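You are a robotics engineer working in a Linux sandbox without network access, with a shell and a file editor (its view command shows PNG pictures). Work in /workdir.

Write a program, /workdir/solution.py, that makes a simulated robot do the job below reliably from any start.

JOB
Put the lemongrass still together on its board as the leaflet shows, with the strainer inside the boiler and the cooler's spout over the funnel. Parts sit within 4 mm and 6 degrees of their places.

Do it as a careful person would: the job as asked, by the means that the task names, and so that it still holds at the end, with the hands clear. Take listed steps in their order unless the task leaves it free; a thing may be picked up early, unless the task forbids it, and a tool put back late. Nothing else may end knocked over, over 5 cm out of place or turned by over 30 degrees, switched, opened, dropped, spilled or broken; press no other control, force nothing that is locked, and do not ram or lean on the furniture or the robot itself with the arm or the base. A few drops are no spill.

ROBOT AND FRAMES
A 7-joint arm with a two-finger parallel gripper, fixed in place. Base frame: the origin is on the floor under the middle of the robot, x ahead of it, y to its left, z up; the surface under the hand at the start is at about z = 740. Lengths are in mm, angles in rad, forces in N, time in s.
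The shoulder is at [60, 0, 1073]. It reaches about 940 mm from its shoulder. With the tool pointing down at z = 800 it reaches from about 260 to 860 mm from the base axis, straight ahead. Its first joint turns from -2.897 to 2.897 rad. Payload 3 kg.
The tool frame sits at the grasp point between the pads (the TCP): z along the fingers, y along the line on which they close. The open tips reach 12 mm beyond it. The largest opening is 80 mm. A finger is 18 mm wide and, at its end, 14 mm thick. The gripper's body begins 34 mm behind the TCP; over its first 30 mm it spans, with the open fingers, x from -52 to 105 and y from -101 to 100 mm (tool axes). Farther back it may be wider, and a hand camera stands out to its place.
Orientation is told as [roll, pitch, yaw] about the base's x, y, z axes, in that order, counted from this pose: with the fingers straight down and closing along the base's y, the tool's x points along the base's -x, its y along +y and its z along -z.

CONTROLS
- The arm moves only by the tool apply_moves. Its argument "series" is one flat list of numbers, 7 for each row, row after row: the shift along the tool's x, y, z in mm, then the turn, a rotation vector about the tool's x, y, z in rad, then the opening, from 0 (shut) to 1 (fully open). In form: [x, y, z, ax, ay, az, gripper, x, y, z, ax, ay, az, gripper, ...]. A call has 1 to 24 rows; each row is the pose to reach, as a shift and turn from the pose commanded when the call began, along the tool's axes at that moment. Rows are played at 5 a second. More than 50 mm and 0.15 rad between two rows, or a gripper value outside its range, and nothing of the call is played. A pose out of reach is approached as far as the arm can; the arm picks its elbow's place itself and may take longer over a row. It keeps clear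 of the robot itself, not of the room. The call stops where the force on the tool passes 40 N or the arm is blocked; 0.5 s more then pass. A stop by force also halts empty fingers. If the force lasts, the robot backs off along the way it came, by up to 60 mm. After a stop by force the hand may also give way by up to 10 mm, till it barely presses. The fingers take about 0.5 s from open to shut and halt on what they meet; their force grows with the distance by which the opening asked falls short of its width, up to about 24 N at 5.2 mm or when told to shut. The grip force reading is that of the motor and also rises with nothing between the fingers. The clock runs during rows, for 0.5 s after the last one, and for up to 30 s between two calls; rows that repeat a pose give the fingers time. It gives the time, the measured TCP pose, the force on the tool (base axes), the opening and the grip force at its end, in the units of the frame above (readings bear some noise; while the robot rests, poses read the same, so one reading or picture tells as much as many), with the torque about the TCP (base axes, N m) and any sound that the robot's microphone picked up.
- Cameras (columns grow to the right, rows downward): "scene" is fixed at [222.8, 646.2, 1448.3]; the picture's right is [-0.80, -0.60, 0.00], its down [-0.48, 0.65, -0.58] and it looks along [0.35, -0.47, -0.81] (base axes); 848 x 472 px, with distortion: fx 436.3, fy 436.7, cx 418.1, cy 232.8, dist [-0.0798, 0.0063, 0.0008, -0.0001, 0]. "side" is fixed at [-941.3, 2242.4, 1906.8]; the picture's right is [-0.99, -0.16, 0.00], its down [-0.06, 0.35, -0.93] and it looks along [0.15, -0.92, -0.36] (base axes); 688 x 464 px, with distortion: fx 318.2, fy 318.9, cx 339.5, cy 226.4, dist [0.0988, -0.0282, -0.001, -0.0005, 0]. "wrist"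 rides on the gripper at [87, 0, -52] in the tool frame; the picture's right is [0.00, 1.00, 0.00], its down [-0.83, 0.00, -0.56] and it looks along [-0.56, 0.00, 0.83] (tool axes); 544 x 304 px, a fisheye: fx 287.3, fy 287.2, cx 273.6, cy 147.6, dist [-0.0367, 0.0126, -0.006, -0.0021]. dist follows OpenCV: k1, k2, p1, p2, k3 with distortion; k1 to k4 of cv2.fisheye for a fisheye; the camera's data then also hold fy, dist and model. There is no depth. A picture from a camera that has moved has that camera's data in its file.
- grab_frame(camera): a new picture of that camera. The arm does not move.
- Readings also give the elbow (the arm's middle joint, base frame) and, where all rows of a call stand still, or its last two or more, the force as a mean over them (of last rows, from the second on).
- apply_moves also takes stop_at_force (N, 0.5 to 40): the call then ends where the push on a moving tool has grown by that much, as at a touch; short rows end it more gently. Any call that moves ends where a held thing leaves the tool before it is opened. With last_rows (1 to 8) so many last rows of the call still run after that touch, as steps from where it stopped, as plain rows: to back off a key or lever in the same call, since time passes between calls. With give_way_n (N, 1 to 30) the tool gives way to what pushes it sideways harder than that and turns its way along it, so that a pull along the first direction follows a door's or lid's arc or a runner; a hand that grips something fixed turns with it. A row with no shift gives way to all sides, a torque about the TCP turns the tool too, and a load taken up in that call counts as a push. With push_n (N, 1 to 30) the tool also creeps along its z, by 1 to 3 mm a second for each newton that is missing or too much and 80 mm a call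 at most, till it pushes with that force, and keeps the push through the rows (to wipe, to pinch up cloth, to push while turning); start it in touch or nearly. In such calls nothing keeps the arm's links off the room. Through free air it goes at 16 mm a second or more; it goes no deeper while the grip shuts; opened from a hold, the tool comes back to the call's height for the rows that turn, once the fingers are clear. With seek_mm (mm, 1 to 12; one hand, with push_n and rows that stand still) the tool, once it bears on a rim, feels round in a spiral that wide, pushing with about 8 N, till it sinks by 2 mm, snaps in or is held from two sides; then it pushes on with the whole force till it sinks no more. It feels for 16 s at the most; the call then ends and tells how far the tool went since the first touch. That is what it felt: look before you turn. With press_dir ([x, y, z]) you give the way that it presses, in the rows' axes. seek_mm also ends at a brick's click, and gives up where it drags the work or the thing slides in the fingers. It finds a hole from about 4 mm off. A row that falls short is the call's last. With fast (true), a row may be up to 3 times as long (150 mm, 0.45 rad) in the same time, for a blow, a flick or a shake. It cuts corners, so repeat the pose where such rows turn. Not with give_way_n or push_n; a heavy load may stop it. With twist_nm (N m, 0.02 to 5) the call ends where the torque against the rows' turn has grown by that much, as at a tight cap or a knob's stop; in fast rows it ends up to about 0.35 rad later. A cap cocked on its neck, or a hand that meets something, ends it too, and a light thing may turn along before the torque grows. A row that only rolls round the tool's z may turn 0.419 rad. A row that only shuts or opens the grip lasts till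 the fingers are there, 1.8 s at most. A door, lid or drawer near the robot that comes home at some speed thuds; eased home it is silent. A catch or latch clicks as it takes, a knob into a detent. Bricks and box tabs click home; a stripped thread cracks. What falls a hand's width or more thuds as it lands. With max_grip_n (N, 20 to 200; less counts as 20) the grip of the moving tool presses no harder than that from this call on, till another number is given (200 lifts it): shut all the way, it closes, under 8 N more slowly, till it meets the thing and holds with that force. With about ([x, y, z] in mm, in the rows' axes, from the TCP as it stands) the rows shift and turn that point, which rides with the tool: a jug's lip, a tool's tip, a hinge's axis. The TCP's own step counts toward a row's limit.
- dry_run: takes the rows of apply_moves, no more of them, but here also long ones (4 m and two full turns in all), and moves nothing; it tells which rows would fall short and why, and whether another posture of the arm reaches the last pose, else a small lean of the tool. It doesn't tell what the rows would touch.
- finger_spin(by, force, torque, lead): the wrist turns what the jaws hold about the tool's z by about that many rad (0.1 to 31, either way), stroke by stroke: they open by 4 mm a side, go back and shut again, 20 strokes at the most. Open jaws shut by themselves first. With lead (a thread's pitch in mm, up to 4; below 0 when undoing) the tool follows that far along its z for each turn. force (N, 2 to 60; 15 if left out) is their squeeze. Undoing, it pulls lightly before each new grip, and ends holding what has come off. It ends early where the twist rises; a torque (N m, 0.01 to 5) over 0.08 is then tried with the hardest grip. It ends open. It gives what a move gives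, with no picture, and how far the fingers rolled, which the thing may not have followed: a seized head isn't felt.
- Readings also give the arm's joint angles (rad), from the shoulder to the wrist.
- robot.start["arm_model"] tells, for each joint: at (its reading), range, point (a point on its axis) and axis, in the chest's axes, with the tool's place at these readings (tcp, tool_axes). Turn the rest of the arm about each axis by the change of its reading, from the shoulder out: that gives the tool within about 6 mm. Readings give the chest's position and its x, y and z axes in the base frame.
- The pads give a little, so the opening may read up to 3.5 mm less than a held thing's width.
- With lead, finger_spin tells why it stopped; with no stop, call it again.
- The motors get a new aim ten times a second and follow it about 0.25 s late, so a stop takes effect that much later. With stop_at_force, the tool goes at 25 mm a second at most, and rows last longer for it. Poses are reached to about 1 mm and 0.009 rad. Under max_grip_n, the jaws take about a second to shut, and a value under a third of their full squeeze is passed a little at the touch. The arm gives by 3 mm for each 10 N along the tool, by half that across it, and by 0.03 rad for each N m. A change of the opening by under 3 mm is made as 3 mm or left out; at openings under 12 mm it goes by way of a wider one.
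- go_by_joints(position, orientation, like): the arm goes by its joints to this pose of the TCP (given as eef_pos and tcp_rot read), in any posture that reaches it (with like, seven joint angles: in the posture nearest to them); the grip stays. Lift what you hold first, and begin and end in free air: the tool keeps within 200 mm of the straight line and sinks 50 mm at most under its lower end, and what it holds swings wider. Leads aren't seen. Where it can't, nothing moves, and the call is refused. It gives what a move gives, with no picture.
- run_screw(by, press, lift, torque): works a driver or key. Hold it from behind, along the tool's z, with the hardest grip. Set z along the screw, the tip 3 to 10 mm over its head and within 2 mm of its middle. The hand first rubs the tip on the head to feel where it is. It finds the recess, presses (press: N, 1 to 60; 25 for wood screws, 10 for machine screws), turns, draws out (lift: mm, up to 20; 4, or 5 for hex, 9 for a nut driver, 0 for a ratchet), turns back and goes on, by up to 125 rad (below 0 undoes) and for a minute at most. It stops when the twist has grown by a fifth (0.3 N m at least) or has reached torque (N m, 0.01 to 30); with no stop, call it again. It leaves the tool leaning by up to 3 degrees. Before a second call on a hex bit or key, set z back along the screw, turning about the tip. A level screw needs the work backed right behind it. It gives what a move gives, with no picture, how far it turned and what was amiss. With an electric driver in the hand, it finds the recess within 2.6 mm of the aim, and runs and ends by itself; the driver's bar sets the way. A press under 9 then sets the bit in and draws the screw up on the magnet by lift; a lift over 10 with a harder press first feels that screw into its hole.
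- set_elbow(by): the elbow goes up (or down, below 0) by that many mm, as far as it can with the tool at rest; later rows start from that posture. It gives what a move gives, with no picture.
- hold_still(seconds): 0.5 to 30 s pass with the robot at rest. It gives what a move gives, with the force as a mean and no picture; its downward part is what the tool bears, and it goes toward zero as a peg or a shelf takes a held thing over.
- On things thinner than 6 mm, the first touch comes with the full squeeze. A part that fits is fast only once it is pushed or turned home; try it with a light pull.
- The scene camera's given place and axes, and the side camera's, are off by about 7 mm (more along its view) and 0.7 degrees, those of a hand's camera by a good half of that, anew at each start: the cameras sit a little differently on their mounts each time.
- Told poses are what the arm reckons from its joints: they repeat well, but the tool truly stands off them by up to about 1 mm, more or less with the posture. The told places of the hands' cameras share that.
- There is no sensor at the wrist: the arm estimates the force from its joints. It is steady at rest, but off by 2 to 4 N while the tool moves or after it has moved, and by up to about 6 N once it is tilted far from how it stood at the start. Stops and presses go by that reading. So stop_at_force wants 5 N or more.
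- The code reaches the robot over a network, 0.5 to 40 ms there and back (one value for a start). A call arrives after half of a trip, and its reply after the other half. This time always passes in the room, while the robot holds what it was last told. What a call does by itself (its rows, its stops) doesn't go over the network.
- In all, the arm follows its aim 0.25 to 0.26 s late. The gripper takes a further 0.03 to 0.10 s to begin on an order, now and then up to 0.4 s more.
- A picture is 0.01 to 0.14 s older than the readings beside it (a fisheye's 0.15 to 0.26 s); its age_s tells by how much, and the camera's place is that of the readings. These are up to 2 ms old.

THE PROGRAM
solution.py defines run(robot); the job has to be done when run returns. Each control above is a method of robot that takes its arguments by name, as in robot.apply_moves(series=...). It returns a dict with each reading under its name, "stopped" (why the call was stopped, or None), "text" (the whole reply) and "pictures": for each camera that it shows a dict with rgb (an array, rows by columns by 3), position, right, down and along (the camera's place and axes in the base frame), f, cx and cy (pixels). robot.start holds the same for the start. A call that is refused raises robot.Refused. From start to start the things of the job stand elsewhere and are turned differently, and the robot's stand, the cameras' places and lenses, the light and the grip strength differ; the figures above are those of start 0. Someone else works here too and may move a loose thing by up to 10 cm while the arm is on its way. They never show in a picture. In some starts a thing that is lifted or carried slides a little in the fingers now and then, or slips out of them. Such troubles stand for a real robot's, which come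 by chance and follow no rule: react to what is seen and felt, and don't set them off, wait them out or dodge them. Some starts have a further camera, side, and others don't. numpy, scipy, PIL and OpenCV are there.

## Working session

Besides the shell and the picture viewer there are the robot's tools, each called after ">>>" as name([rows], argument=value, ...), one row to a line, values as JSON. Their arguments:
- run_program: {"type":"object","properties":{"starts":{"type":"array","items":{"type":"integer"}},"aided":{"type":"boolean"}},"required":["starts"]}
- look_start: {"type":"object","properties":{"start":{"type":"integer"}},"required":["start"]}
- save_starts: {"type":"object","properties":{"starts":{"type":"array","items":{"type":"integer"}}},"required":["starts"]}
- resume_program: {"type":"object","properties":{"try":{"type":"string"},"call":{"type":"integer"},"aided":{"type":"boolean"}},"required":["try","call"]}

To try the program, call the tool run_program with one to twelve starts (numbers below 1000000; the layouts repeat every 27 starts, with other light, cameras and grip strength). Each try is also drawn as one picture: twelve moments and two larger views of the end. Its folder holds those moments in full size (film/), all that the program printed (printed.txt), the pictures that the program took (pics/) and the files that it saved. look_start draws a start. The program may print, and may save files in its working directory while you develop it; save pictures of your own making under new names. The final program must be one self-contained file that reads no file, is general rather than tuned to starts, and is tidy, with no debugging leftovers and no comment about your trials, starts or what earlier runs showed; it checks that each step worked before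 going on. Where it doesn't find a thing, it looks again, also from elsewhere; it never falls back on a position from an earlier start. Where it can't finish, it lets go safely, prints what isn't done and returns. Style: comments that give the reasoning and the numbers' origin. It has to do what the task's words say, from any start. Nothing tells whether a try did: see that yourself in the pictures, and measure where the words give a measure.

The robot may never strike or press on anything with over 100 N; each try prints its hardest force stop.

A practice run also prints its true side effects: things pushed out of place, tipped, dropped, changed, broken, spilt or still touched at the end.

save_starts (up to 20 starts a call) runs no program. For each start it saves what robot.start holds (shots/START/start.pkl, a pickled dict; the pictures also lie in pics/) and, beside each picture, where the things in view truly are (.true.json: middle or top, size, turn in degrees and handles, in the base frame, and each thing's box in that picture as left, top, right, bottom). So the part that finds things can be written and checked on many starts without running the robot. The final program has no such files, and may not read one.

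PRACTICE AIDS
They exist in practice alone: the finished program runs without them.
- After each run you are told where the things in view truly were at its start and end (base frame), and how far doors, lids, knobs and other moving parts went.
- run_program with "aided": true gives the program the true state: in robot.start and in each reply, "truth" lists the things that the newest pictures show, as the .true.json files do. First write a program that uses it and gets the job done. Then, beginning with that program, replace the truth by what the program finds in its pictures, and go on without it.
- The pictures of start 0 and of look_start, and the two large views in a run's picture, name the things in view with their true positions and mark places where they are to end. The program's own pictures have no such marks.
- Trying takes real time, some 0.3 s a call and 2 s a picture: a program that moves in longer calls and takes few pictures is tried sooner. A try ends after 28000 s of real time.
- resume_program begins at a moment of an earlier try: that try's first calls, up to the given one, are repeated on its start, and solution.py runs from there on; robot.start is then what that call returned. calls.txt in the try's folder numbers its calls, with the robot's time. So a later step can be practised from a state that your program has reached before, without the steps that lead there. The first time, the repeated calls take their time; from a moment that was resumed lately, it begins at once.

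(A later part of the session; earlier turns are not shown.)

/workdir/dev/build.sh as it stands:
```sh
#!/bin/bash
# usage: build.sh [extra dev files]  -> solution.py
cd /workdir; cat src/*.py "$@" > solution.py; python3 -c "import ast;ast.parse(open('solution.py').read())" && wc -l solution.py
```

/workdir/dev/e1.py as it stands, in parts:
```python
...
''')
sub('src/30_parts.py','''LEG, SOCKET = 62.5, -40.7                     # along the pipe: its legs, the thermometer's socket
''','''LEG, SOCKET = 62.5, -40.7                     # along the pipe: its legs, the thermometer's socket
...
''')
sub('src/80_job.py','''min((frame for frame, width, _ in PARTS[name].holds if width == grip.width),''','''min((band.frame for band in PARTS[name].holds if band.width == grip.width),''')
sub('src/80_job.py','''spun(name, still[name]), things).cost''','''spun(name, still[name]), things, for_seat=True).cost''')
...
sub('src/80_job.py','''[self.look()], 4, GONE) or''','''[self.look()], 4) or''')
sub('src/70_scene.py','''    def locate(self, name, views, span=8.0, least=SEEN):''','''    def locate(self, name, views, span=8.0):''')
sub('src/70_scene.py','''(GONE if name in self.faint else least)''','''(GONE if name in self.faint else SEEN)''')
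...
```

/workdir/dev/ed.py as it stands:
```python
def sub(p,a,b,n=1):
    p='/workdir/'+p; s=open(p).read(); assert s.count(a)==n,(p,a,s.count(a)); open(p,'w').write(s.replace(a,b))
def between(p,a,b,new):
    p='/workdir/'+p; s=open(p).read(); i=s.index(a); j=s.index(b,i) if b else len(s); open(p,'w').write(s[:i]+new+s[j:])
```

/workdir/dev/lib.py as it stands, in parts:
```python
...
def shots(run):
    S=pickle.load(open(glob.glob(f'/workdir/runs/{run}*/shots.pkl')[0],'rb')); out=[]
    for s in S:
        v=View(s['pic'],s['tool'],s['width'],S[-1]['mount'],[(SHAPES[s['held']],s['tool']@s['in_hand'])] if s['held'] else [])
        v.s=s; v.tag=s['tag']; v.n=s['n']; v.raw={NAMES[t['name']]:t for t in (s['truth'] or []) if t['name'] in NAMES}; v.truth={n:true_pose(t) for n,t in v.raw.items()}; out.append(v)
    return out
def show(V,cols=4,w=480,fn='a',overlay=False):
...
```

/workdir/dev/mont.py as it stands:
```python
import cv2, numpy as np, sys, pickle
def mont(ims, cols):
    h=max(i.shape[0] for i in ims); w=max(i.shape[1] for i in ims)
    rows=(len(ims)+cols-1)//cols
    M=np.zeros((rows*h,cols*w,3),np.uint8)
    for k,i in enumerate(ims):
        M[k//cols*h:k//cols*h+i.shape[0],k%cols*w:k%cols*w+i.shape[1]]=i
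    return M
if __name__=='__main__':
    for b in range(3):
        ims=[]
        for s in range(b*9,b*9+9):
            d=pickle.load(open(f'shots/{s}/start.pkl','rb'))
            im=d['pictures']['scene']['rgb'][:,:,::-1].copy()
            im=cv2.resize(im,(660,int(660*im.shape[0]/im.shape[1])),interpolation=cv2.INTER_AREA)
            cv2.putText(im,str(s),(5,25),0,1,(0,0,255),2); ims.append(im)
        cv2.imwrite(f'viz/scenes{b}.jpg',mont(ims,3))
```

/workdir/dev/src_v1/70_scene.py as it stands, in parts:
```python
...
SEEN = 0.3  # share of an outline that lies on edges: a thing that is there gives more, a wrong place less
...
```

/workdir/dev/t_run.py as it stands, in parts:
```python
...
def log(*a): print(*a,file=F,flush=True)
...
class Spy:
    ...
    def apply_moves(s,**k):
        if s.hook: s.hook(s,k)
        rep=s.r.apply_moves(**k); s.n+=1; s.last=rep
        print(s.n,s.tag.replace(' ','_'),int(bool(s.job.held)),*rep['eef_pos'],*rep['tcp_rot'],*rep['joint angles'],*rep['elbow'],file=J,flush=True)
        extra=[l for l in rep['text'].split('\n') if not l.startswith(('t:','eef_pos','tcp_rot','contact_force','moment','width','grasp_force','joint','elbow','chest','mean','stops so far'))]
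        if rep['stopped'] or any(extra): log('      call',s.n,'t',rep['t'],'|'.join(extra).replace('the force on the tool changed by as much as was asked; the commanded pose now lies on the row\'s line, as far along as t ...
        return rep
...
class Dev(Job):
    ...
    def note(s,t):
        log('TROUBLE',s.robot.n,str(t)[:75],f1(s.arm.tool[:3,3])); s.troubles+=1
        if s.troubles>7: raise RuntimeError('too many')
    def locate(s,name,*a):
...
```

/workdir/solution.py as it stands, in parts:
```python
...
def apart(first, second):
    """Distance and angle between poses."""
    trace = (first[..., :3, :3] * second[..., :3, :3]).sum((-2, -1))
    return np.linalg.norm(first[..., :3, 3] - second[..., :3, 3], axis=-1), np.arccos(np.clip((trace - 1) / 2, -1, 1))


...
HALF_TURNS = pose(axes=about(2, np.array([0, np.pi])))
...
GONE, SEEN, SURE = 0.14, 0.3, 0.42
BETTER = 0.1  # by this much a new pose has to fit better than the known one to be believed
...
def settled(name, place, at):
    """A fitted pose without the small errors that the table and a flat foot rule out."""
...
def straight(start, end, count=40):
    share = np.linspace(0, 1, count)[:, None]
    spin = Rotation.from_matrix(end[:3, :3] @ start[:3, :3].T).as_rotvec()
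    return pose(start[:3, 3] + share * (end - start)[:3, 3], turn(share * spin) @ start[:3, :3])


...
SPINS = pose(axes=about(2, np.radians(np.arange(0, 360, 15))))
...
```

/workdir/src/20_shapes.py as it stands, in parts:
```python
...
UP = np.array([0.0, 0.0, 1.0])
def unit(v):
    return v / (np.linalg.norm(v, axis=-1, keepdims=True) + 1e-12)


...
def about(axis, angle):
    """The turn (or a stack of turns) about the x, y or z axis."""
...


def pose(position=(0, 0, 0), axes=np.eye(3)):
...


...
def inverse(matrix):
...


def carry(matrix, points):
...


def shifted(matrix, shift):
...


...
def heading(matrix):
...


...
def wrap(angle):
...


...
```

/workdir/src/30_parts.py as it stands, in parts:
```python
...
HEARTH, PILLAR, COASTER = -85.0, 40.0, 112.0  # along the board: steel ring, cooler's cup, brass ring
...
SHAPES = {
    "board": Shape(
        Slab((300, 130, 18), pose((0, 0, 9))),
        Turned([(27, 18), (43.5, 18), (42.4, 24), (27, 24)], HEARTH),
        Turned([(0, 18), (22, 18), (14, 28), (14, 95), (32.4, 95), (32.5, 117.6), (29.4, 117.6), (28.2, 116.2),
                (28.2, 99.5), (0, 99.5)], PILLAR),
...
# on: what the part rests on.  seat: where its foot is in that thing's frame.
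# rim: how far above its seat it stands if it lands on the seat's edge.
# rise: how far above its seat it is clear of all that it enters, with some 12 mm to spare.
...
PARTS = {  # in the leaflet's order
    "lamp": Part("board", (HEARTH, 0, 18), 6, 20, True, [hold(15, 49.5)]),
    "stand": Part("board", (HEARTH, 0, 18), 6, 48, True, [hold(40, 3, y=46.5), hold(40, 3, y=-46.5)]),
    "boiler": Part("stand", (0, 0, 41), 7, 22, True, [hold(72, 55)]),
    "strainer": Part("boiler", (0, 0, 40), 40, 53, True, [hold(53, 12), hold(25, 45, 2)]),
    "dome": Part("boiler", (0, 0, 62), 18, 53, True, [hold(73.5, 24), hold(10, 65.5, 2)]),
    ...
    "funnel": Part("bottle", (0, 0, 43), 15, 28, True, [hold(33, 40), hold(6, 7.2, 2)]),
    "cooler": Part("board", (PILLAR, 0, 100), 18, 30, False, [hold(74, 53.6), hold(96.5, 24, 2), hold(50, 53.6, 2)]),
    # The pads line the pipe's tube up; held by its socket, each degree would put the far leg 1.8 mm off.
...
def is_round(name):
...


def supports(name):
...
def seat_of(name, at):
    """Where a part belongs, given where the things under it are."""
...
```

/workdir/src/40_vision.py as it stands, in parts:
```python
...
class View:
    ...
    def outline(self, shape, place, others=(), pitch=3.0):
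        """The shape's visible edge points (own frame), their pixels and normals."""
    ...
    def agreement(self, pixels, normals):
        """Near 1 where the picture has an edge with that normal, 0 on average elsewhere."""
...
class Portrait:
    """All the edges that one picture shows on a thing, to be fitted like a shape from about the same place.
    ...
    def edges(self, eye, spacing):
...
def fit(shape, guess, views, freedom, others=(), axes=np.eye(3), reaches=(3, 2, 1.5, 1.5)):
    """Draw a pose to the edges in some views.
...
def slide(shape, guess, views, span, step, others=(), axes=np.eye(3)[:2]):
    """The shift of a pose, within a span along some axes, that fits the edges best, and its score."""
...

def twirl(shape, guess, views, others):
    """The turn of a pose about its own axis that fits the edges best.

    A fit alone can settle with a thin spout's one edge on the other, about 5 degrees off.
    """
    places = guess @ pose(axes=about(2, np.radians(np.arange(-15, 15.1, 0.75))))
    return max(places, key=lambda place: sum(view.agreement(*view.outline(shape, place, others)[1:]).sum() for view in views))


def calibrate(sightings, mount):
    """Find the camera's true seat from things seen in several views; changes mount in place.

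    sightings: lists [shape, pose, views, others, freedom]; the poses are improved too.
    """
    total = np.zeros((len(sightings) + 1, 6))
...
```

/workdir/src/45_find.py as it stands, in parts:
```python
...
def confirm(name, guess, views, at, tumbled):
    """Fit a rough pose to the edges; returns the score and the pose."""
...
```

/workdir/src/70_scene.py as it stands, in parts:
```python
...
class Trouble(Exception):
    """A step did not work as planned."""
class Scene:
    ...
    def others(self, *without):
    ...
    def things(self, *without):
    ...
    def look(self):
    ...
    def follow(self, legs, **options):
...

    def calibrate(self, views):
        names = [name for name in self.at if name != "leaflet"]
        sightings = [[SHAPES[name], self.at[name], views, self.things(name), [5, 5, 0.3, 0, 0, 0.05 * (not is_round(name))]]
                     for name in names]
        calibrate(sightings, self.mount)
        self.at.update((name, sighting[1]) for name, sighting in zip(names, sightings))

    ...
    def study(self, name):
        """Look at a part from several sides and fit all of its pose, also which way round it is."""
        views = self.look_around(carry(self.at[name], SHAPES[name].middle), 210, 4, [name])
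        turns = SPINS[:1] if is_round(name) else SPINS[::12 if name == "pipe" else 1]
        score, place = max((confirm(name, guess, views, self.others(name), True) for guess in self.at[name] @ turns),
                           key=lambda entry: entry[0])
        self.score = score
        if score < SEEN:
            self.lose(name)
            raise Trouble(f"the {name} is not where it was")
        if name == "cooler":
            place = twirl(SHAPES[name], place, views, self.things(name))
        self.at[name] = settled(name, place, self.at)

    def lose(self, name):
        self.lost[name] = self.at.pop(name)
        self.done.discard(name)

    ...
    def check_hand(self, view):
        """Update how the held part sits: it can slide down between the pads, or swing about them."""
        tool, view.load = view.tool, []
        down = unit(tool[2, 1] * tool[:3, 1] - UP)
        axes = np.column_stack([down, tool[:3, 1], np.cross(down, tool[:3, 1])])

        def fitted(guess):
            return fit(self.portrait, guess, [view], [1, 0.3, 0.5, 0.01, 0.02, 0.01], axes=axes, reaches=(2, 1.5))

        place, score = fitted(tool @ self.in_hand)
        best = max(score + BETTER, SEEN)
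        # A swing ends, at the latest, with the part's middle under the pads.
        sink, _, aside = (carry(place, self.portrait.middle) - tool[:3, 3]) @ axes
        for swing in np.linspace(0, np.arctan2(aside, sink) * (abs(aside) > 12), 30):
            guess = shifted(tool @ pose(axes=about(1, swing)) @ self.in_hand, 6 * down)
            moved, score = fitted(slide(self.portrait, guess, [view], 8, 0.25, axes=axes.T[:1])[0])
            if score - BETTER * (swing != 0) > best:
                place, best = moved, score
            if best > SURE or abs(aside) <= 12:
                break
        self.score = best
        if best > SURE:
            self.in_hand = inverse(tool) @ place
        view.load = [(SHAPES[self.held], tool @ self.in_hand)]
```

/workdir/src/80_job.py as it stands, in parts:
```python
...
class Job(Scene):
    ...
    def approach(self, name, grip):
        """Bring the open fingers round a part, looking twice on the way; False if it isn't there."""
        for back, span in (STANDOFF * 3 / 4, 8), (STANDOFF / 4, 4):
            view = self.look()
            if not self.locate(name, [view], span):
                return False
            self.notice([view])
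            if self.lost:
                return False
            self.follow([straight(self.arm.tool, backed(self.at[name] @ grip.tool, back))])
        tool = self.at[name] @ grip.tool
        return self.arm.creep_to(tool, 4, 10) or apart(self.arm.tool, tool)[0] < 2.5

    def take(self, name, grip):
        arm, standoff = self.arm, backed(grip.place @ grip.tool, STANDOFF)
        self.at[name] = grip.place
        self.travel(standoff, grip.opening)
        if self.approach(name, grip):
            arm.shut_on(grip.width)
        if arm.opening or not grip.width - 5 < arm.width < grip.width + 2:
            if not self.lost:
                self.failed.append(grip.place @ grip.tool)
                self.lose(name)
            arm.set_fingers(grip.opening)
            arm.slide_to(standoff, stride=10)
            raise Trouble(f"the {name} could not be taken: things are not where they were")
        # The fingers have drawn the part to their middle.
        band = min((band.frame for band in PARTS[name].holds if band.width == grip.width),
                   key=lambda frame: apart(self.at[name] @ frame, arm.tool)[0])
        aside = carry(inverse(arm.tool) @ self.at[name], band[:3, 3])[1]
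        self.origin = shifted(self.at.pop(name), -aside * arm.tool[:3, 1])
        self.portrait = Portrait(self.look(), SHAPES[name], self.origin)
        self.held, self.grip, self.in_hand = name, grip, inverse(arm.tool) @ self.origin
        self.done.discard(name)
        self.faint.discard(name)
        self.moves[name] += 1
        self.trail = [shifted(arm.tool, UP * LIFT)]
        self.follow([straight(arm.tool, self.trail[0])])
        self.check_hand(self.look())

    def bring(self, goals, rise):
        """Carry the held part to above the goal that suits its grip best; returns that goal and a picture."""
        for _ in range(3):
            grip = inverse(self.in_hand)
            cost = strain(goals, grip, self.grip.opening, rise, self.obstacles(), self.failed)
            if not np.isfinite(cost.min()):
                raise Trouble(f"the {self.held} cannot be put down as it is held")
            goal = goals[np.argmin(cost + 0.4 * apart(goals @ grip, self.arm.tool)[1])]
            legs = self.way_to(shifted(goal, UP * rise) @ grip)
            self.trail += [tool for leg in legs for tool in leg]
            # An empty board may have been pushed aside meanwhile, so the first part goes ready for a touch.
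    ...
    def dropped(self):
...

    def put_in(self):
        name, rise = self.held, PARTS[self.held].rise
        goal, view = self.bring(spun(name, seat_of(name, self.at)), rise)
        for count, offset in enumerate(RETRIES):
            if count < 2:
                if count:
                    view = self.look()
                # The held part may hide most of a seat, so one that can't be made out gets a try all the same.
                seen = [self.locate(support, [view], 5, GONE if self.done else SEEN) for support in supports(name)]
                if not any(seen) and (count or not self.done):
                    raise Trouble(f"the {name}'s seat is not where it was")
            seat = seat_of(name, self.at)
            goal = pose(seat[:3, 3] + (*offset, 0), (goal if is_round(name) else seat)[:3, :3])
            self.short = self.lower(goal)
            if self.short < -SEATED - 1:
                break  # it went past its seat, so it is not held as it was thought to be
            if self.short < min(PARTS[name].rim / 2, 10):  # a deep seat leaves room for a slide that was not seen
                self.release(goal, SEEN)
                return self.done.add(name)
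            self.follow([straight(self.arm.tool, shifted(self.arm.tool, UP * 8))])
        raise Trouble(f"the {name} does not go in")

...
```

```bash
cd /workdir; sed -n '/^thermometer call/,$p' runs/026_start18/log.txt | grep -v "unwind" | cut -c1-140 | head -40; echo; sed -n '/^cooler call/,$p' runs/026_start20/log.txt | grep -v "unwind\|examine" | cut -c1-140 | head -44
```

```text
thermometer call 285 t 562.2 cost 0.5 lean 0 pitch 0 width 36
   locate 287 thermometer True 0.76 moved (-0.2 0.5 0.0) err (-0.6 0.2 0.4) tilt 0/0
   locate 289 thermometer True 0.78 moved (0.1 -0.0 0.0) err (-0.5 0.2 0.4) tilt 0/0
   hand 295  0.96 slid (0.1 0.1 0.1) (-0.0 0.0 0.1) err (-0.2 -0.7 -0.0) tilt 0/0 w 35.9
   hand 298  0.48 slid (-0.2 -0.1 -0.6) (0.0 -0.1 0.0) err (-0.3 -0.8 0.5) tilt 0/0 w 35.9
   locate 298 pipe True 0.88 moved (-0.4 -0.2 0.0) err (-0.8 -1.7 0.1) yaw -0.6 tilt 0/0
      call 301 t 586.5 stopped in row 10: force F [0.0, 0.0, 2.3] w 35.9
   lower 0.4
   locate 305 thermometer True 0.54 moved (3.9 4.3 0.0) mid (671.5 353.5 991.1) true (670.0 352.0 991.0) tilt 0/9
   lose 305 thermometer mid (671.5 353.5 991.1) true (670.0 352.0 991.0) tilt 0/9
TROUBLE 305 the thermometer did not stay where it was put (667.3 348.8 1079.4)
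   locate 326 board True 0.70 moved (0.0 -0.3 -0.0) err (-0.8 -0.9 0.1) yaw 0.4 tilt 0/0
   examine 326 pipe True 0.42 misfit 0.6 0.8 err (-0.8 -2.0 0.1) yaw -0.8 tilt 0/0
   examine 326 funnel True 0.83 misfit 1.1 0.0 err (-0.3 -1.3 0.1) tilt 0/0
   examine 326 strainer False nan misfit 0.2 0.0 err (-0.5 -1.3 0.1) tilt 0/0
   examine 326 lamp False nan misfit 0.4 0.0 err (-1.0 -1.5 0.1) tilt 0/0
   seek 337 thermometer 0.83 mid (669.4 351.5 991.1) true (670.0 352.0 991.0) tilt 8/9
   study 348 thermometer 0.83 mid (669.5 351.6 991.3) true (670.0 352.0 991.0) tilt 8/9
thermometer call 348 t 697.7 cost 0.7 lean 2 pitch 10 width 36
   locate 351 thermometer True 0.86 moved (-0.1 -0.2 0.0) mid (669.4 351.4 991.3) true (670.0 352.0 991.0) tilt 8/9
   locate 353 thermometer True 0.80 moved (-0.1 0.2 0.0) mid (669.3 351.6 991.3) true (670.0 352.0 991.0) tilt 8/9
   hand 359  0.91 slid (-0.1 0.0 -0.2) (0.0 0.2 0.1) mid (668.9 351.6 1016.1) true (670.0 352.0 1016.0) tilt 8/9 w 35.7
   hand 363  0.64 slid (-0.1 0.1 0.5) (0.0 -0.2 0.0) err (-1.0 0.1 1.1) tilt 0/1 w 35.7
   locate 363 pipe True 0.74 moved (-1.0 -0.2 -0.0) err (-1.9 -2.2 0.1) yaw -1.0 tilt 0/0
      call 366 t 723.7 stopped in row 11: force F [0.8, 2.0, 0.6] w 35.7
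   lower -0.2
   locate 370 thermometer True 0.83 moved (2.2 1.6 0.0) err (-0.4 0.2 0.1) tilt 0/0
   rel (-63.7 0.6 235.0) yaw -96
   locate 382 board True 0.74 moved (-0.1 -0.0 -0.0) err (-0.9 -0.9 0.1) yaw 0.3 tilt 0/0
   examine 382 thermometer True 0.75 misfit 2.7 0.0 err (-0.6 0.0 0.1) tilt 0/0
   examine 382 funnel True 0.81 misfit 1.1 0.0 err (-0.2 -1.1 0.1) tilt 0/0
   examine 382 strainer False nan misfit 0.2 0.0 err (-0.7 -1.4 0.1) tilt 0/0
   examine 382 lamp False nan misfit 0.4 0.0 err (-1.2 -1.7 0.1) tilt 0/0
final lamp 1.6 stan 1.0 boil 0.0 stra 1.0 dome 1.0 bott 1.1 funn 1.0 cool 0.5 pipe 0.7 ther 1.3
end 10 t 765.6 cpu 84

cooler call 203 t 376.5 cost 0.4 lean 0 pitch 0 width 54
   locate 206 cooler True 0.74 moved (0.9 0.1 0.0) err (-0.5 0.1 0.0) yaw 0.2 tilt 0/0
   locate 208 cooler True 0.80 moved (-0.2 0.3 0.0) err (-0.7 0.3 0.0) yaw 0.3 tilt 0/0
   hand 214  0.30 slid (0.0 0.0 0.0) (0.0 0.0 0.0) err (-0.0 0.5 20.9) yaw 1.4 tilt 0/1 w 52.9
   hand 218  0.30 slid (0.0 0.0 0.0) (0.0 0.0 0.0) err (-0.4 0.4 20.5) yaw 1.1 tilt 0/1 w 52.9
   locate 218 board True 0.65 moved (0.2 0.2 -0.0) err (-0.4 -0.6 0.2) yaw -0.1 tilt 0/0
      call 220 t 413.9 stopped in row 7: force F [0.2, 0.8, -2.7] w 52.9
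   hand 221  0.30 slid (0.0 0.0 0.0) (0.0 0.0 0.0) err (-0.8 -0.0 20.1) yaw 0.8 tilt 0/0 w 52.9
   lower 19.9
   locate 223 board True 0.65 moved (-0.1 -0.1 -0.0) err (-0.5 -0.7 0.2) yaw -0.0 tilt 0/0
      call 225 t 418.3 stopped in row 6: force F [0.2, -0.3, -2.9] w 52.9
   hand 226  0.30 slid (0.0 0.0 0.0) (0.0 0.0 0.0) err (-0.6 0.2 20.2) yaw 1.2 tilt 0/0 w 52.9
   lower 20.0
      call 229 t 422.5 stopped in row 6: force F [0.0, -0.5, -3.2] w 52.9
   hand 230  0.30 slid (0.0 0.0 0.0) (0.0 0.0 0.0) err (-0.2 -0.1 20.2) yaw 1.8 tilt 0/1 w 52.9
   lower 20.0
      call 233 t 426.8 stopped in row 6: force F [1.5, 0.9, -2.3] w 52.9
   hand 234  0.30 slid (0.0 0.0 0.0) (0.0 0.0 0.0) err (-0.2 0.2 20.3) yaw 1.8 tilt 1/1 w 52.9
   lower 20.1
      call 237 t 431.1 stopped in row 6: force F [1.1, -0.3, -3.1] w 52.6
   hand 238  0.30 slid (0.0 0.0 0.0) (0.0 0.0 0.0) err (-0.1 -0.0 20.2) yaw 2.8 tilt 0/0 w 52.6
   lower 20.0
      call 241 t 435.3 stopped in row 6: force F [1.2, 1.9, -3.0] w 52.6
   hand 242  0.30 slid (0.0 0.0 0.0) (0.0 0.0 0.0) err (-0.2 -0.2 20.2) yaw 2.8 tilt 0/1 w 52.6
   lower 20.0
      call 245 t 439.6 stopped in row 6: force F [2.1, 0.0, -2.0] w 52.6
   hand 246  0.30 slid (0.0 0.0 0.0) (0.0 0.0 0.0) err (-0.5 -0.2 20.6) yaw 3.9 tilt 0/1 w 52.6
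   lower 20.4
      call 249 t 443.7 stopped in row 5: force F [0.2, -0.3, -3.4] w 52.6
   hand 250  0.30 slid (0.0 0.0 0.0) (0.0 0.0 0.0) err (-0.0 -0.0 21.6) yaw 3.2 tilt 0/1 w 52.6
   lower 20.4
      call 253 t 447.9 stopped in row 6: force F [1.1, 0.1, -2.9] w 52.6
   hand 254  0.30 slid (0.0 0.0 0.0) (0.0 0.0 0.0) err (0.9 -0.7 23.1) yaw 3.8 tilt 0/2 w 52.6
   lower 20.9
      call 257 t 452.1 stopped in row 5: force F [1.3, 0.3, -3.4] w 52.6
   hand 258  0.30 slid (0.0 0.0 0.0) (0.0 0.0 0.0) err (-1.4 0.1 21.0) yaw 4.2 tilt 1/2 w 52.6
   lower 20.8
      call 261 t 456.3 stopped in row 6: force F [0.5, -0.4, -2.7] w 52.6
   hand 262  0.30 slid (0.0 0.0 0.0) (0.0 0.0 0.0) err (0.4 -0.1 21.1) yaw 3.8 tilt 0/1 w 52.6
   lower 20.9
      call 265 t 460.4 stopped in row 5: force F [2.2, 2.4, -4.0] w 52.6
   hand 266  0.30 slid (0.0 0.0 0.0) (0.0 0.0 0.0) err (-0.6 -0.2 22.3) yaw 3.8 tilt 0/2 w 52.6
   lower 22.1
      call 269 t 464.7 stopped in row 5: force F [0.1, -0.4, -3.1] w 52.6
```

```bash
cd /workdir/dev; cat > t_e.py <<'EOF'
from lib import *
V=shots('026_start20')
L=[v for v in V if v.n in (212,214,218,221)]
L+=[v for v in shots('026_start18') if v.n in (298,305)]
show(L,2,600,overlay=False)
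EOF
python3 t_e.py; cd ..; sed -n '/^cooler call/,$p' runs/026_start20/log.txt | grep -v "unwind\|examine\|call 2" | cut -c1-140 | sed -n '/TROUBLE 275/,$p' | head -24; cat dev/slides.py | head -20
```

```text
TROUBLE 275 the cooler does not go in (367.2 396.1 942.8)
   back
   hand 278  0.30 slid (0.0 0.0 0.0) (0.0 0.0 0.0) err (-0.8 -0.1 22.8) yaw 4.4 tilt 0/1 w 52.6
   hand 281  0.30 slid (0.0 0.0 0.0) (0.0 0.0 0.0) err (-0.6 0.4 21.6) yaw 3.9 tilt 0/0 w 52.6
   lower 21.6
   locate 285 cooler True 0.71 moved (1.1 0.3 0.0) err (-0.4 -0.5 -0.0) yaw 4.4 tilt 0/0
   rel (298.6 -35.1 0.0) yaw -139
   locate 312 board True 0.70 moved (0.3 0.2 0.0) err (-0.2 -0.6 0.2) yaw -0.3 tilt 0/0
   study 323 cooler 0.72 err (-0.3 -0.9 0.0) yaw -151.2 tilt 0/0
cooler call 323 t 570.1 cost 0.4 lean 0 pitch 0 width 54
   locate 325 cooler True 0.67 moved (-0.7 -0.0 0.0) err (-1.0 -0.9 0.0) yaw -151.3 tilt 0/0
   locate 327 cooler True 0.70 moved (-0.3 0.1 0.0) err (-1.3 -0.8 0.0) yaw -151.4 tilt 0/0
   hand 333  0.77 slid (0.1 0.1 -0.1) (-0.0 -0.0 -0.1) err (-0.2 0.1 -0.4) yaw -151.3 tilt 0/0 w 53.8
   hand 336  0.44 slid (0.0 -0.1 0.2) (0.1 0.1 0.2) err (-0.5 0.1 -0.6) yaw -151.4 tilt 0/0 w 53.8
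   locate 336 board True 0.73 moved (-0.2 0.1 0.0) err (-0.4 -0.5 0.2) yaw -0.3 tilt 0/0
      call 339 t 597.9 stopped in row 3: force F [0.4, 0.0, -1.8] w 53.5
   hand 340  0.48 slid (0.3 -0.2 0.2) (0.1 0.2 0.2) err (0.5 0.4 -0.6) yaw -150.6 tilt 0/1 w 53.5
   lower 6.3
   locate 344 cooler False 0.23 moved (0.0 0.0 0.0) mid (379.8 381.7 891.7) true (362.0 418.0 898.0) tilt 0/8
   lose 344 cooler mid (379.8 381.7 891.7) true (362.0 418.0 898.0) tilt 0/8
TROUBLE 344 the cooler did not stay where it was put (366.0 398.7 998.3)
   locate 373 board True 0.56 moved (0.2 0.1 0.0) err (-0.2 -0.4 0.2) yaw -0.4 tilt 0/0
   seek 384 cooler 0.72 mid (376.1 373.4 892.1) true (362.0 418.0 898.0) tilt 8/8
   study 395 cooler 0.75 mid (362.1 415.9 898.1) true (362.0 418.0 898.0) tilt 8/8
from lib import *
for run in sorted(glob.glob(f'/workdir/runs/{sys.argv[1]}_*/shots.pkl')):
    S=pickle.load(open(run,'rb')); out=[]; ref=None
    for s in S:
        T={NAMES.get(t['name']):t for t in s['truth']}
        n=s['held'] or s['tag']
        if n not in T: continue
        c=carry(inverse(s['tool']),T[n]['centre'])
        if not s['held']: ref=c; continue
        if np.linalg.norm(c-ref)>1.9 or T[n]['tilt']>1: out.append(f"{n[:4]}@{s['n']} {np.round(c-ref,1)} t{T[n]['tilt']}")
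    print(run.split('/')[3],'; '.join(out))
```

View /workdir/viz/a.jpg

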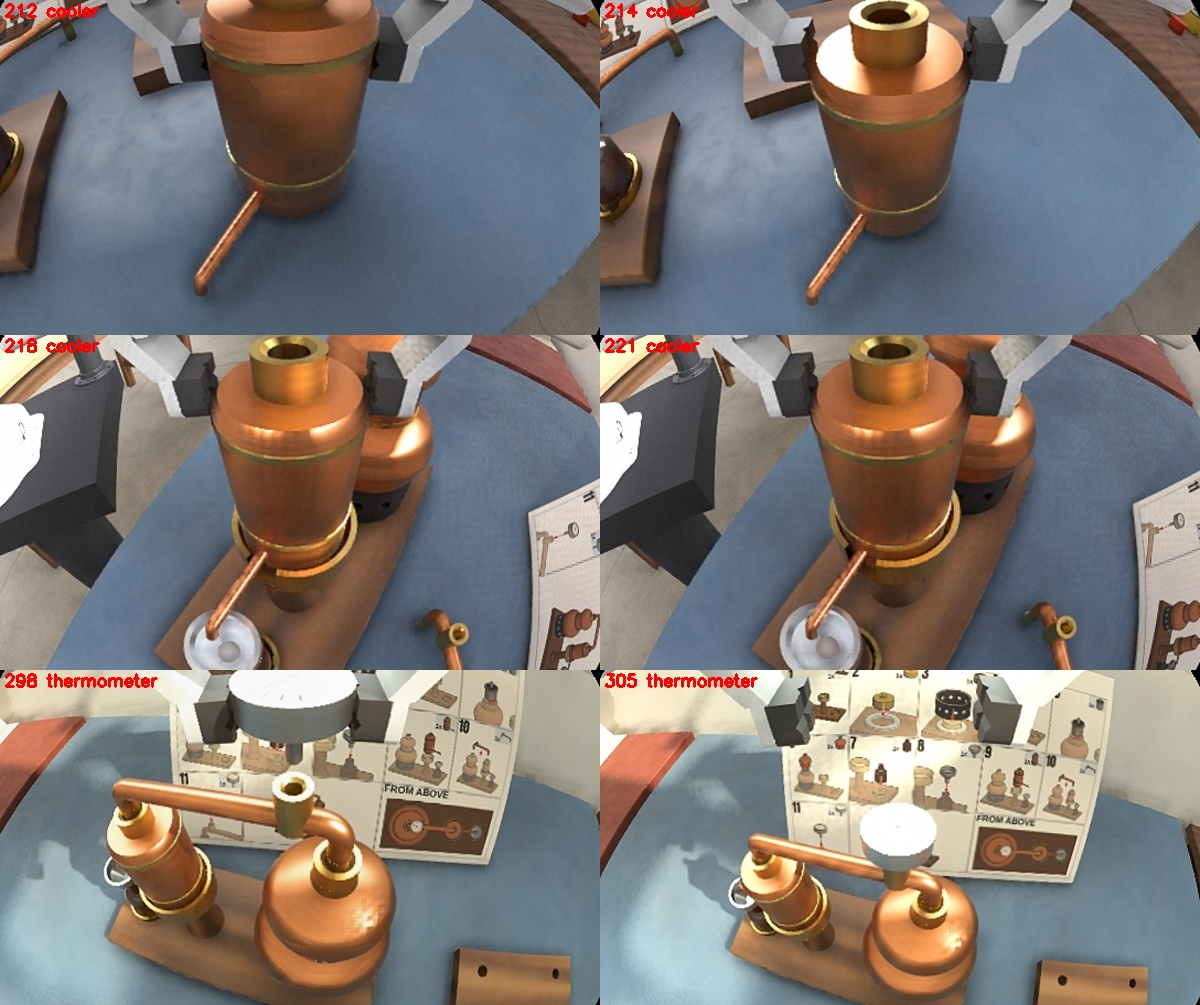

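```bash
cd /workdir/dev; cat > t_hand.py <<'EOF'
from lib import *
import collections
R=collections.defaultdict(list)
for d in sorted(glob.glob('/workdir/runs/02[2-6]*')):
    run=os.path.basename(d)
    if not os.path.exists(d+'/shots.pkl'): continue
    V=shots(run)
    for i,v in enumerate(V):
        h=v.s['held']
        if not h: continue
        if not V[i-1].s['held']:
            ih=v.s['in_hand']; P=Portrait(V[i-1],SHAPES[h],V[i-1].tool@ih); cnt=0
            c0=carry(inverse(V[i-1].tool),V[i-1].raw[h]['centre']) if h in V[i-1].raw else None
        cnt+=1
        if cnt>3 or c0 is None or h not in v.raw: continue
        tool=v.tool; v.load=[]
        down=unit(tool[2,1]*tool[:3,1]-UP); axes=np.column_stack([down,tool[:3,1],np.cross(down,tool[:3,1])])
        true=(v.raw[h]['centre']-carry(tool,c0))@down
        row=[true]
        for sh in (P,SHAPES[h]):
            f=lambda g:fit(sh,g,[v],[1,.3,.5,.01,.02,.01],axes=axes,reaches=(2,1.5))
            _,s0=f(tool@ih); m,s1=f(slide(sh,shifted(tool@ih,14*down),[v],16,.25,axes=axes.T[:1])[0])
            row+=[s0,s1,(m-tool@ih)[:3,3]@down]
        R[h].append(row)
        if abs(true)>2.2 or abs(row[3]-true)>2.5 and row[2]>row[1]+.05 or abs(row[6]-true)>2.5 and row[5]>row[4]+.05: print(run[1:3]+run[9:],v.n,h[:4],'true %.1f | P %.2f %.2f %.1f | M %.2f %.2f %.1f'%tuple(row))
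for h,r in R.items():
    a=np.array(r); a=a[abs(a[:,0])<2.2]; print(h,len(a),'P',np.percentile(a[:,1],[0,10,50]).round(2),'M',np.percentile(a[:,4],[0,10,50]).round(2),'M bias %.1f'%np.median(a[:,6]))
EOF
python3 t_hand.py | head -60
cat > t_yaw.py <<'EOF'
from lib import *
import time
V=shots('026_start20'); S=[v for v in V if v.tag=='study cooler'][4:8]
at=dict(S[-1].s['at']); T=S[0].truth['cooler']; oth={n:p for n,p in at.items() if n!='cooler'}; others=[(SHAPES[n],p) for n,p in oth.items()]
sc,place=confirm('cooler',at['cooler'],S,oth,True); t=time.time()
A=np.arange(0,360,1.5); s=np.array([sum(v.agreement(*v.outline(SHAPES['cooler'],place@pose(axes=about(2,np.radians(a))),others)[1:]).sum() for v in S) for a in A])
k=np.argsort(-s)[:8]; print([(round(np.degrees(wrap(np.radians(A[i])+heading(place)-heading(T)))),int(s[i]-np.median(s))) for i in k],time.time()-t)
EOF
python3 t_yaw.py
```

```text
220 262 pipe true -0.1 | P 0.24 0.32 4.4 | M 0.46 0.45 -0.4
223 118 stra true 6.3 | P 0.18 0.53 6.5 | M 0.26 0.62 6.1
2518 250 pipe true 0.4 | P 0.15 0.21 4.4 | M 0.69 0.70 6.4
2520 257 pipe true 0.2 | P 0.17 0.18 2.8 | M 0.06 0.23 14.1
2524 134 dome true 2.3 | P 0.07 0.29 2.1 | M 0.25 0.39 1.8
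2525 790 pipe true -0.7 | P 0.12 0.11 -0.3 | M 0.18 0.26 3.9
259 219 dome true 2.7 | P 0.13 0.48 2.6 | M 0.33 0.67 2.7
259 461 bott true 0.2 | P 0.60 0.61 -0.0 | M 0.56 0.65 3.2
2620 120 stra true 5.7 | P 0.21 0.53 5.5 | M 0.33 0.69 5.4
2620 214 cool true 20.0 | P 0.12 0.49 20.8 | M 0.39 0.81 19.7
2620 218 cool true 19.4 | P 0.12 0.39 20.5 | M 0.34 0.49 19.8
2620 221 cool true 20.1 | P 0.14 0.30 21.3 | M 0.30 0.42 14.5
2620 438 pipe true 0.4 | P 0.28 0.29 0.3 | M 0.19 0.25 13.9
269 120 stra true 3.3 | P 0.22 0.75 3.0 | M 0.55 0.69 2.9
269 141 dome true 4.0 | P 0.10 0.41 3.8 | M 0.29 0.67 3.6
269 145 dome true 4.3 | P 0.10 0.47 4.3 | M 0.24 0.63 4.3
lamp 54 P [0.38 0.49 0.61] M [0.36 0.47 0.8 ] M bias -0.2
stand 53 P [0.48 0.73 0.85] M [0.24 0.47 0.65] M bias -0.4
boiler 54 P [0.24 0.47 0.57] M [0.48 0.64 0.74] M bias -0.1
strainer 51 P [0.46 0.61 0.73] M [0.19 0.36 0.6 ] M bias -0.1
dome 52 P [0.11 0.38 0.5 ] M [0.32 0.49 0.63] M bias -0.1
bottle 71 P [0.2  0.3  0.56] M [0.31 0.5  0.66] M bias -0.1
funnel 44 P [0.11 0.27 0.55] M [0.26 0.5  0.66] M bias -0.3
cooler 49 P [0.15 0.27 0.64] M [0.23 0.43 0.68] M bias -0.5
pipe 58 P [0.07 0.13 0.37] M [0.06 0.15 0.54] M bias 2.0
thermometer 45 P [0.27 0.39 0.77] M [0.15 0.31 0.53] M bias -0.8
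[(-1, 129), (1, 120), (-2, 92), (-5, 76), (-4, 75), (5, 72), (2, 72), (4, 69)] 4.557496070861816
```

```bash
cd /workdir/dev; cat > t_bias2.py <<'EOF'
from lib import *
import collections
R=collections.defaultdict(list)
for d in sorted(glob.glob('/workdir/runs/02[2-6]*'))+sorted(glob.glob('/workdir/runs/018*')):
    run=os.path.basename(d)
    if not os.path.exists(d+'/shots.pkl'): continue
    V=shots(run)
    for i,v in enumerate(V[:-1]):
        h=v.s['held']; at=dict(v.s['at'])
        if h not in ('boiler','strainer','dome','funnel') or h not in v.truth or not all(o in at and o in v.truth for o in (*supports(h),'board')): continue
        p=v.tool@v.s['in_hand']; seat=seat_of(h,at); dd=(p-seat)[:3,3]
        if np.hypot(*dd[:2])>6 or abs(dd[2]-PARTS[h].rise)>8 or v.raw[h]['tilt']>2: continue
        ih=V[i+1].s['in_hand']; T=v.truth; o=PARTS[h].on; nom=(COASTER if h=='funnel' else HEARTH,0,0)
        eh=((v.tool@ih)-T[h])[:2,3]; oth=lambda o:[(SHAPES[n],q) for n,q in at.items() if n!=o]
        a=fit(SHAPES[o],at[o],[v],[1,1,0,0,0,0],oth(o))[0][:2,3]
        b=carry(at['board'],nom)[:2]; c=carry(fit(SHAPES['board'],at['board'],[v],[1,1,0,0,0,.02],oth('board'))[0],nom)[:2]
        tb=carry(T['board'],nom)[:2]; tp=T[o][:2,3]
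        R[h].append([[np.linalg.norm(g-eh-tb),np.linalg.norm(g-eh-tp)] for g in (a,b,c,(a+b)/2,(a+c)/2)])
for k,r in R.items():
    a=np.array(r); print('%-9s'%k,len(r),' | '.join('abs %.1f/%.1f rel %.1f/%.1f'%(np.sqrt((a[:,j,0]**2).mean()),a[:,j,0].max(),np.sqrt((a[:,j,1]**2).mean()),a[:,j,1].max()) for j in range(5)))
EOF
python3 t_bias2.py
```

```text
boiler    31 abs 1.7/3.3 rel 1.1/2.0 | abs 1.4/3.2 rel 1.1/2.0 | abs 1.2/2.2 rel 1.2/2.2 | abs 1.5/2.6 rel 1.0/1.8 | abs 1.4/2.3 rel 1.0/1.8
strainer  30 abs 1.9/4.0 rel 0.9/2.0 | abs 1.4/2.8 rel 1.7/3.1 | abs 1.2/2.3 rel 1.7/3.1 | abs 1.5/2.6 rel 1.1/2.2 | abs 1.4/2.6 rel 1.2/2.1
dome      30 abs 2.1/3.8 rel 1.1/2.3 | abs 1.4/3.3 rel 1.6/2.9 | abs 1.5/2.9 rel 1.8/3.9 | abs 1.6/3.1 rel 1.1/2.0 | abs 1.6/3.1 rel 1.2/2.5
funnel    26 abs 1.6/3.1 rel 1.1/2.7 | abs 1.3/3.0 rel 1.2/2.6 | abs 1.2/2.4 rel 1.2/1.8 | abs 1.4/3.1 rel 1.0/2.6 | abs 1.3/2.7 rel 1.0/2.3
```

```bash
cd /workdir/dev; cat > e.py <<'EOF'
from ed import *
between('src/40_vision.py','def twirl(','def calibrate(','''def twirl(shape, guess, views, others):
    """The turn of a pose about its own axis that puts most of its outline on edges.

    A fit alone can hide a thin spout behind its body, or settle with its one edge on the other.
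    """
    def support(place):
        return sum(view.agreement(*view.outline(shape, place, others)[1:]).sum() for view in views)

    for angles in np.arange(0, 360, 2), np.arange(-1.5, 1.6, 0.5):
        guess = max(guess @ pose(axes=about(2, np.radians(angles))), key=support)
    return guess


''')
between('src/70_scene.py','''        turns = SPINS[:1] if is_round(name)''','''    def lose''','''        score, place = max((confirm(name, guess, views, self.others(name), True)
                            for guess in self.at[name] @ HALF_TURNS[:2 if name == "pipe" else 1]), key=lambda entry: entry[0])
        if name == "cooler":
            place = twirl(SHAPES[name], place, views, self.things(name))
            score, place = confirm(name, place, views, self.others(name), True)
            place = twirl(SHAPES[name], place, views, self.things(name))
        self.score = score
        if score < SEEN:
            self.lose(name)
            raise Trouble(f"the {name} is not where it was")
        self.at[name] = settled(name, place, self.at)

''')
between('src/70_scene.py','''        place, score = fitted(tool @ self.in_hand)''',None,'''        place, best = fitted(tool @ self.in_hand)
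        self.score = best
        if best > SURE:
            self.in_hand = inverse(tool) @ place
        best = max(best + 1.5 * BETTER, SEEN)
        # A swing ends, at the latest, with the part's middle under the pads.
        sink, _, aside = (carry(place, self.portrait.middle) - tool[:3, 3]) @ axes
        for swing in np.linspace(0, np.arctan2(aside, sink), 30) if abs(aside) > 12 else [0.0]:
            guess = shifted(tool @ pose(axes=about(1, swing)) @ inverse(tool) @ place, 14 * down)
            moved, score = fitted(slide(self.portrait, guess, [view], 16, 0.25, axes=axes.T[:1])[0])
            if score > best and (score > SURE + BETTER or not swing):
                self.in_hand, best = inverse(tool) @ moved, score
                self.score = best
            if best > SURE + BETTER:
                break
        view.load = [(SHAPES[self.held], tool @ self.in_hand)]
''')
sub('src/30_parts.py','(PILLAR, 0, 100), 18, 30','(PILLAR, 0, 100), 6, 30')
sub('src/30_parts.py',"# rim: how far above its seat it stands if it lands on the seat's edge.","# rim: how far above its seat it stands if it (or the cooler's spout) lands on the seat's edge.")
sub('src/80_job.py','''        self.follow([straight(arm.tool, self.trail[0])])
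        self.check_hand(self.look())
''','''        self.follow([straight(arm.tool, self.trail[0])])
        self.watch()

    def watch(self):
        """Take a picture, and make sure that the held part is still well in the fingers."""
        if self.dropped():
            raise Trouble(f"the {self.held} left the fingers")
        view = self.look()
        self.check_hand(view)
        if apart(inverse(self.in_hand), self.grip.tool)[0] > 10:  # the pads are 20 mm long
            raise Trouble(f"the {self.held} has slid to the fingers' tips")
        return view
''')
sub('src/80_job.py','''            view = self.look()
            self.check_hand(view)
            if misfit''','''            view = self.watch()
            if misfit''')
sub('src/80_job.py','''            seat = seat_of(name, self.at)
            goal = pose(seat''','''            seat = self.aim(name)
            goal = pose(seat''')
sub('src/80_job.py','''    def put_in(self):
''','''    def aim(self, name):
        """A part's seat, drawn towards its place on the board so that small errors don't add up along a stack."""
        seat, ideal = seat_of(name, self.at), {"board": self.at["board"]}
        for other in PARTS:
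            ideal[other] = seat_of(other, ideal)
        play = 0.0 if name in ("pipe", "thermometer") else 1.0
        return shifted(seat, np.clip((ideal[name] - seat)[:3, 3] / 2, -play, play) * (1, 1, 0))

    def put_in(self):
''')
sub('dev/t_run.py','''        if s.hook: s.hook(s,k)
        rep=s.r.apply_moves(**k); s.n+=1; s.last=rep
''','''        rep=s.hook and s.hook(s,k) or s.r.apply_moves(**k); s.n+=1; s.last=rep
''')
sub('dev/t_run.py','if s.troubles>7:',"if s.troubles>globals().get('LIMIT',7):")
EOF
python3 e.py; cat > t_drop.py <<'EOF'
LIMIT=24
DROPPED=set(); RNG=None
def HOOK(spy,k):
    """Practice only: open the fingers on the way, to test the recovery."""
    global RNG
    j=spy.job; rows=np.array(k['series']).reshape(-1,7)
    if RNG is None: RNG=np.random.default_rng(SEED+int(abs(spy.start['eef_pos'][0]*10)))
    if not j.held or j.held in DROPPED or j.held not in WHICH or np.linalg.norm(rows[-1,:3])<70 or len(rows)<6: return None
    DROPPED.add(j.held); f=RNG.uniform(*FRACTION); d=np.linalg.norm(rows[:,:3],axis=1); at=int(np.argmax(d>=f*d[-1]))
    rows=rows[:at+3].copy(); rows[at:,6]=min(1,(j.arm.width+24)/80)
    spy.r.apply_moves(series=rows.ravel().tolist()); spy.r.apply_moves(series=[0,0,0,0,0,0,rows[-1,6]]*2)
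    up=inverse(j.arm.tool)[:3,:3]@UP
    rep=dict(spy.r.apply_moves(series=[0,0,0,0,0,0,rows[-1,6]])); spy.n+=2
    j.arm.opening=rows[-1,6]*80
    rep['stopped']='the held thing left the tool'; log('DROP',j.held,'%.2f'%f); return rep
EOF
echo "SEED=1; FRACTION=(0.05,0.6); WHICH=set(PARTS)" > t_cfg.py; sed -i 's/for _ in range(40):\n            try/XX/' ../src/80_job.py; ./build.sh dev/t_run.py dev/t_drop.py dev/t_cfg.py; sed -i 's/        for _ in range(40):\(\s*\)$/&/' ../solution.py; grep -n "range(40)" ../solution.py
```

```text
1884 solution.py
1122:        for _ in range(40):
1769:        for _ in range(40):
```

```bash
cd /workdir/dev; python3 - <<'EOF'
from ed import *
sub('src/80_job.py','for _ in range(40):','for _ in range(60):')
EOF
./build.sh dev/t_run.py dev/t_drop.py dev/t_cfg.py
```

```text
1884 solution.py
```

>>> run_program(starts=[28,30], aided=true)

```text
start 28: the program ran to its end; ended at 3217 s after 1282 calls; force stops 0; side effects: none; picture: runs/027_start28/film.png
truly, at the start (base frame, mm): still board middle [621.0, 244.0, 799.0], turned -121.0 degrees; spirit lamp middle [372.0, 233.0, 758.0], turned -63.0 degrees; black pot stand middle [302.0, 337.0, 764.0], turned 102.0 degrees; copper boiler middle [452.0, 416.0, 780.0], turned 21.0 degrees; lemongrass strainer middle [218.0, 566.0, 771.0], turned -130.0 degrees; copper dome middle [499.0, 642.0, 781.0], turned -93.0 degrees; amber bottle middle [723.0, 36.0, 769.0], turned 168.0 degrees; small funnel middle [901.0, 231.0, 758.0], turned -153.0 degrees; copper cooler middle [832.0, -111.0, 791.0], turned -55.0 degrees; copper pipe middle [889.0, 97.0, 773.0], turned -48.0 degrees; thermometer middle [771.0, 184.0, 756.0], turned 74.0 degrees; drilled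 block middle [859.0, 71.0, 748.0], turned -48.0 degrees
truly, at the end (base frame, mm): still board middle [621.0, 244.0, 799.0], turned -121.0 degrees; black pot stand middle [666.0, 317.0, 782.0], turned 103.0 degrees; copper boiler middle [667.0, 316.0, 839.0], turned 30.0 degrees; copper dome middle [666.0, 317.0, 902.0], turned -101.0 degrees; amber bottle middle [563.0, 147.0, 787.0], turned 122.0 degrees; small funnel middle [813.0, 329.0, 752.0], turned -159.0 degrees; copper cooler middle [832.0, -111.0, 791.0], turned -55.0 degrees; copper pipe middle [889.0, 97.0, 773.0], turned -48.0 degrees; thermometer middle [771.0, 184.0, 756.0], turned 74.0 degrees; leaflet middle [804.0, 518.0, 873.0], turned -42.0 degrees; drilled block middle [859.0, 71.0, 748.0], turned -48.0 degrees
crash
6 25

start 30: the program ran to its end; ended at 2356 s after 1034 calls; force stops 0; side effects: none; picture: runs/027_start30/film.png
truly, at the start (base frame, mm): still board middle [436.0, 387.0, 799.0], turned 137.0 degrees; spirit lamp middle [631.0, 418.0, 758.0], turned 84.0 degrees; black pot stand middle [188.0, 476.0, 764.0], turned 137.0 degrees; copper boiler middle [333.0, 274.0, 780.0], turned 47.0 degrees; lemongrass strainer middle [402.0, 648.0, 771.0], turned 34.0 degrees; copper dome middle [311.0, 687.0, 781.0], turned -40.0 degrees; amber bottle middle [578.0, 50.0, 769.0], turned 75.0 degrees; small funnel middle [400.0, 191.0, 758.0], turned -125.0 degrees; copper cooler middle [711.0, -39.0, 791.0], turned -107.0 degrees; copper pipe middle [646.0, 242.0, 769.0], turned -129.0 degrees; thermometer middle [561.0, 136.0, 756.0], turned -112.0 degrees
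truly, at the end (base frame, mm): still board middle [436.0, 387.0, 799.0], turned 137.0 degrees; spirit lamp middle [498.0, 328.0, 776.0], turned 121.0 degrees; black pot stand middle [497.0, 328.0, 782.0], turned 104.0 degrees; copper boiler middle [496.0, 328.0, 839.0], turned 49.0 degrees; lemongrass strainer middle [497.0, 329.0, 870.0], turned 63.0 degrees; copper dome middle [497.0, 329.0, 902.0], turned -39.0 degrees; amber bottle middle [354.0, 464.0, 787.0], turned -92.0 degrees; small funnel middle [354.0, 464.0, 819.0], turned -86.0 degrees; copper cooler middle [388.0, 431.0, 891.0], turned 137.0 degrees; copper pipe middle [451.0, 372.0, 958.0], turned 137.0 degrees; thermometer middle [481.0, 343.0, 991.0], turned -106.0 degrees
10 12
```

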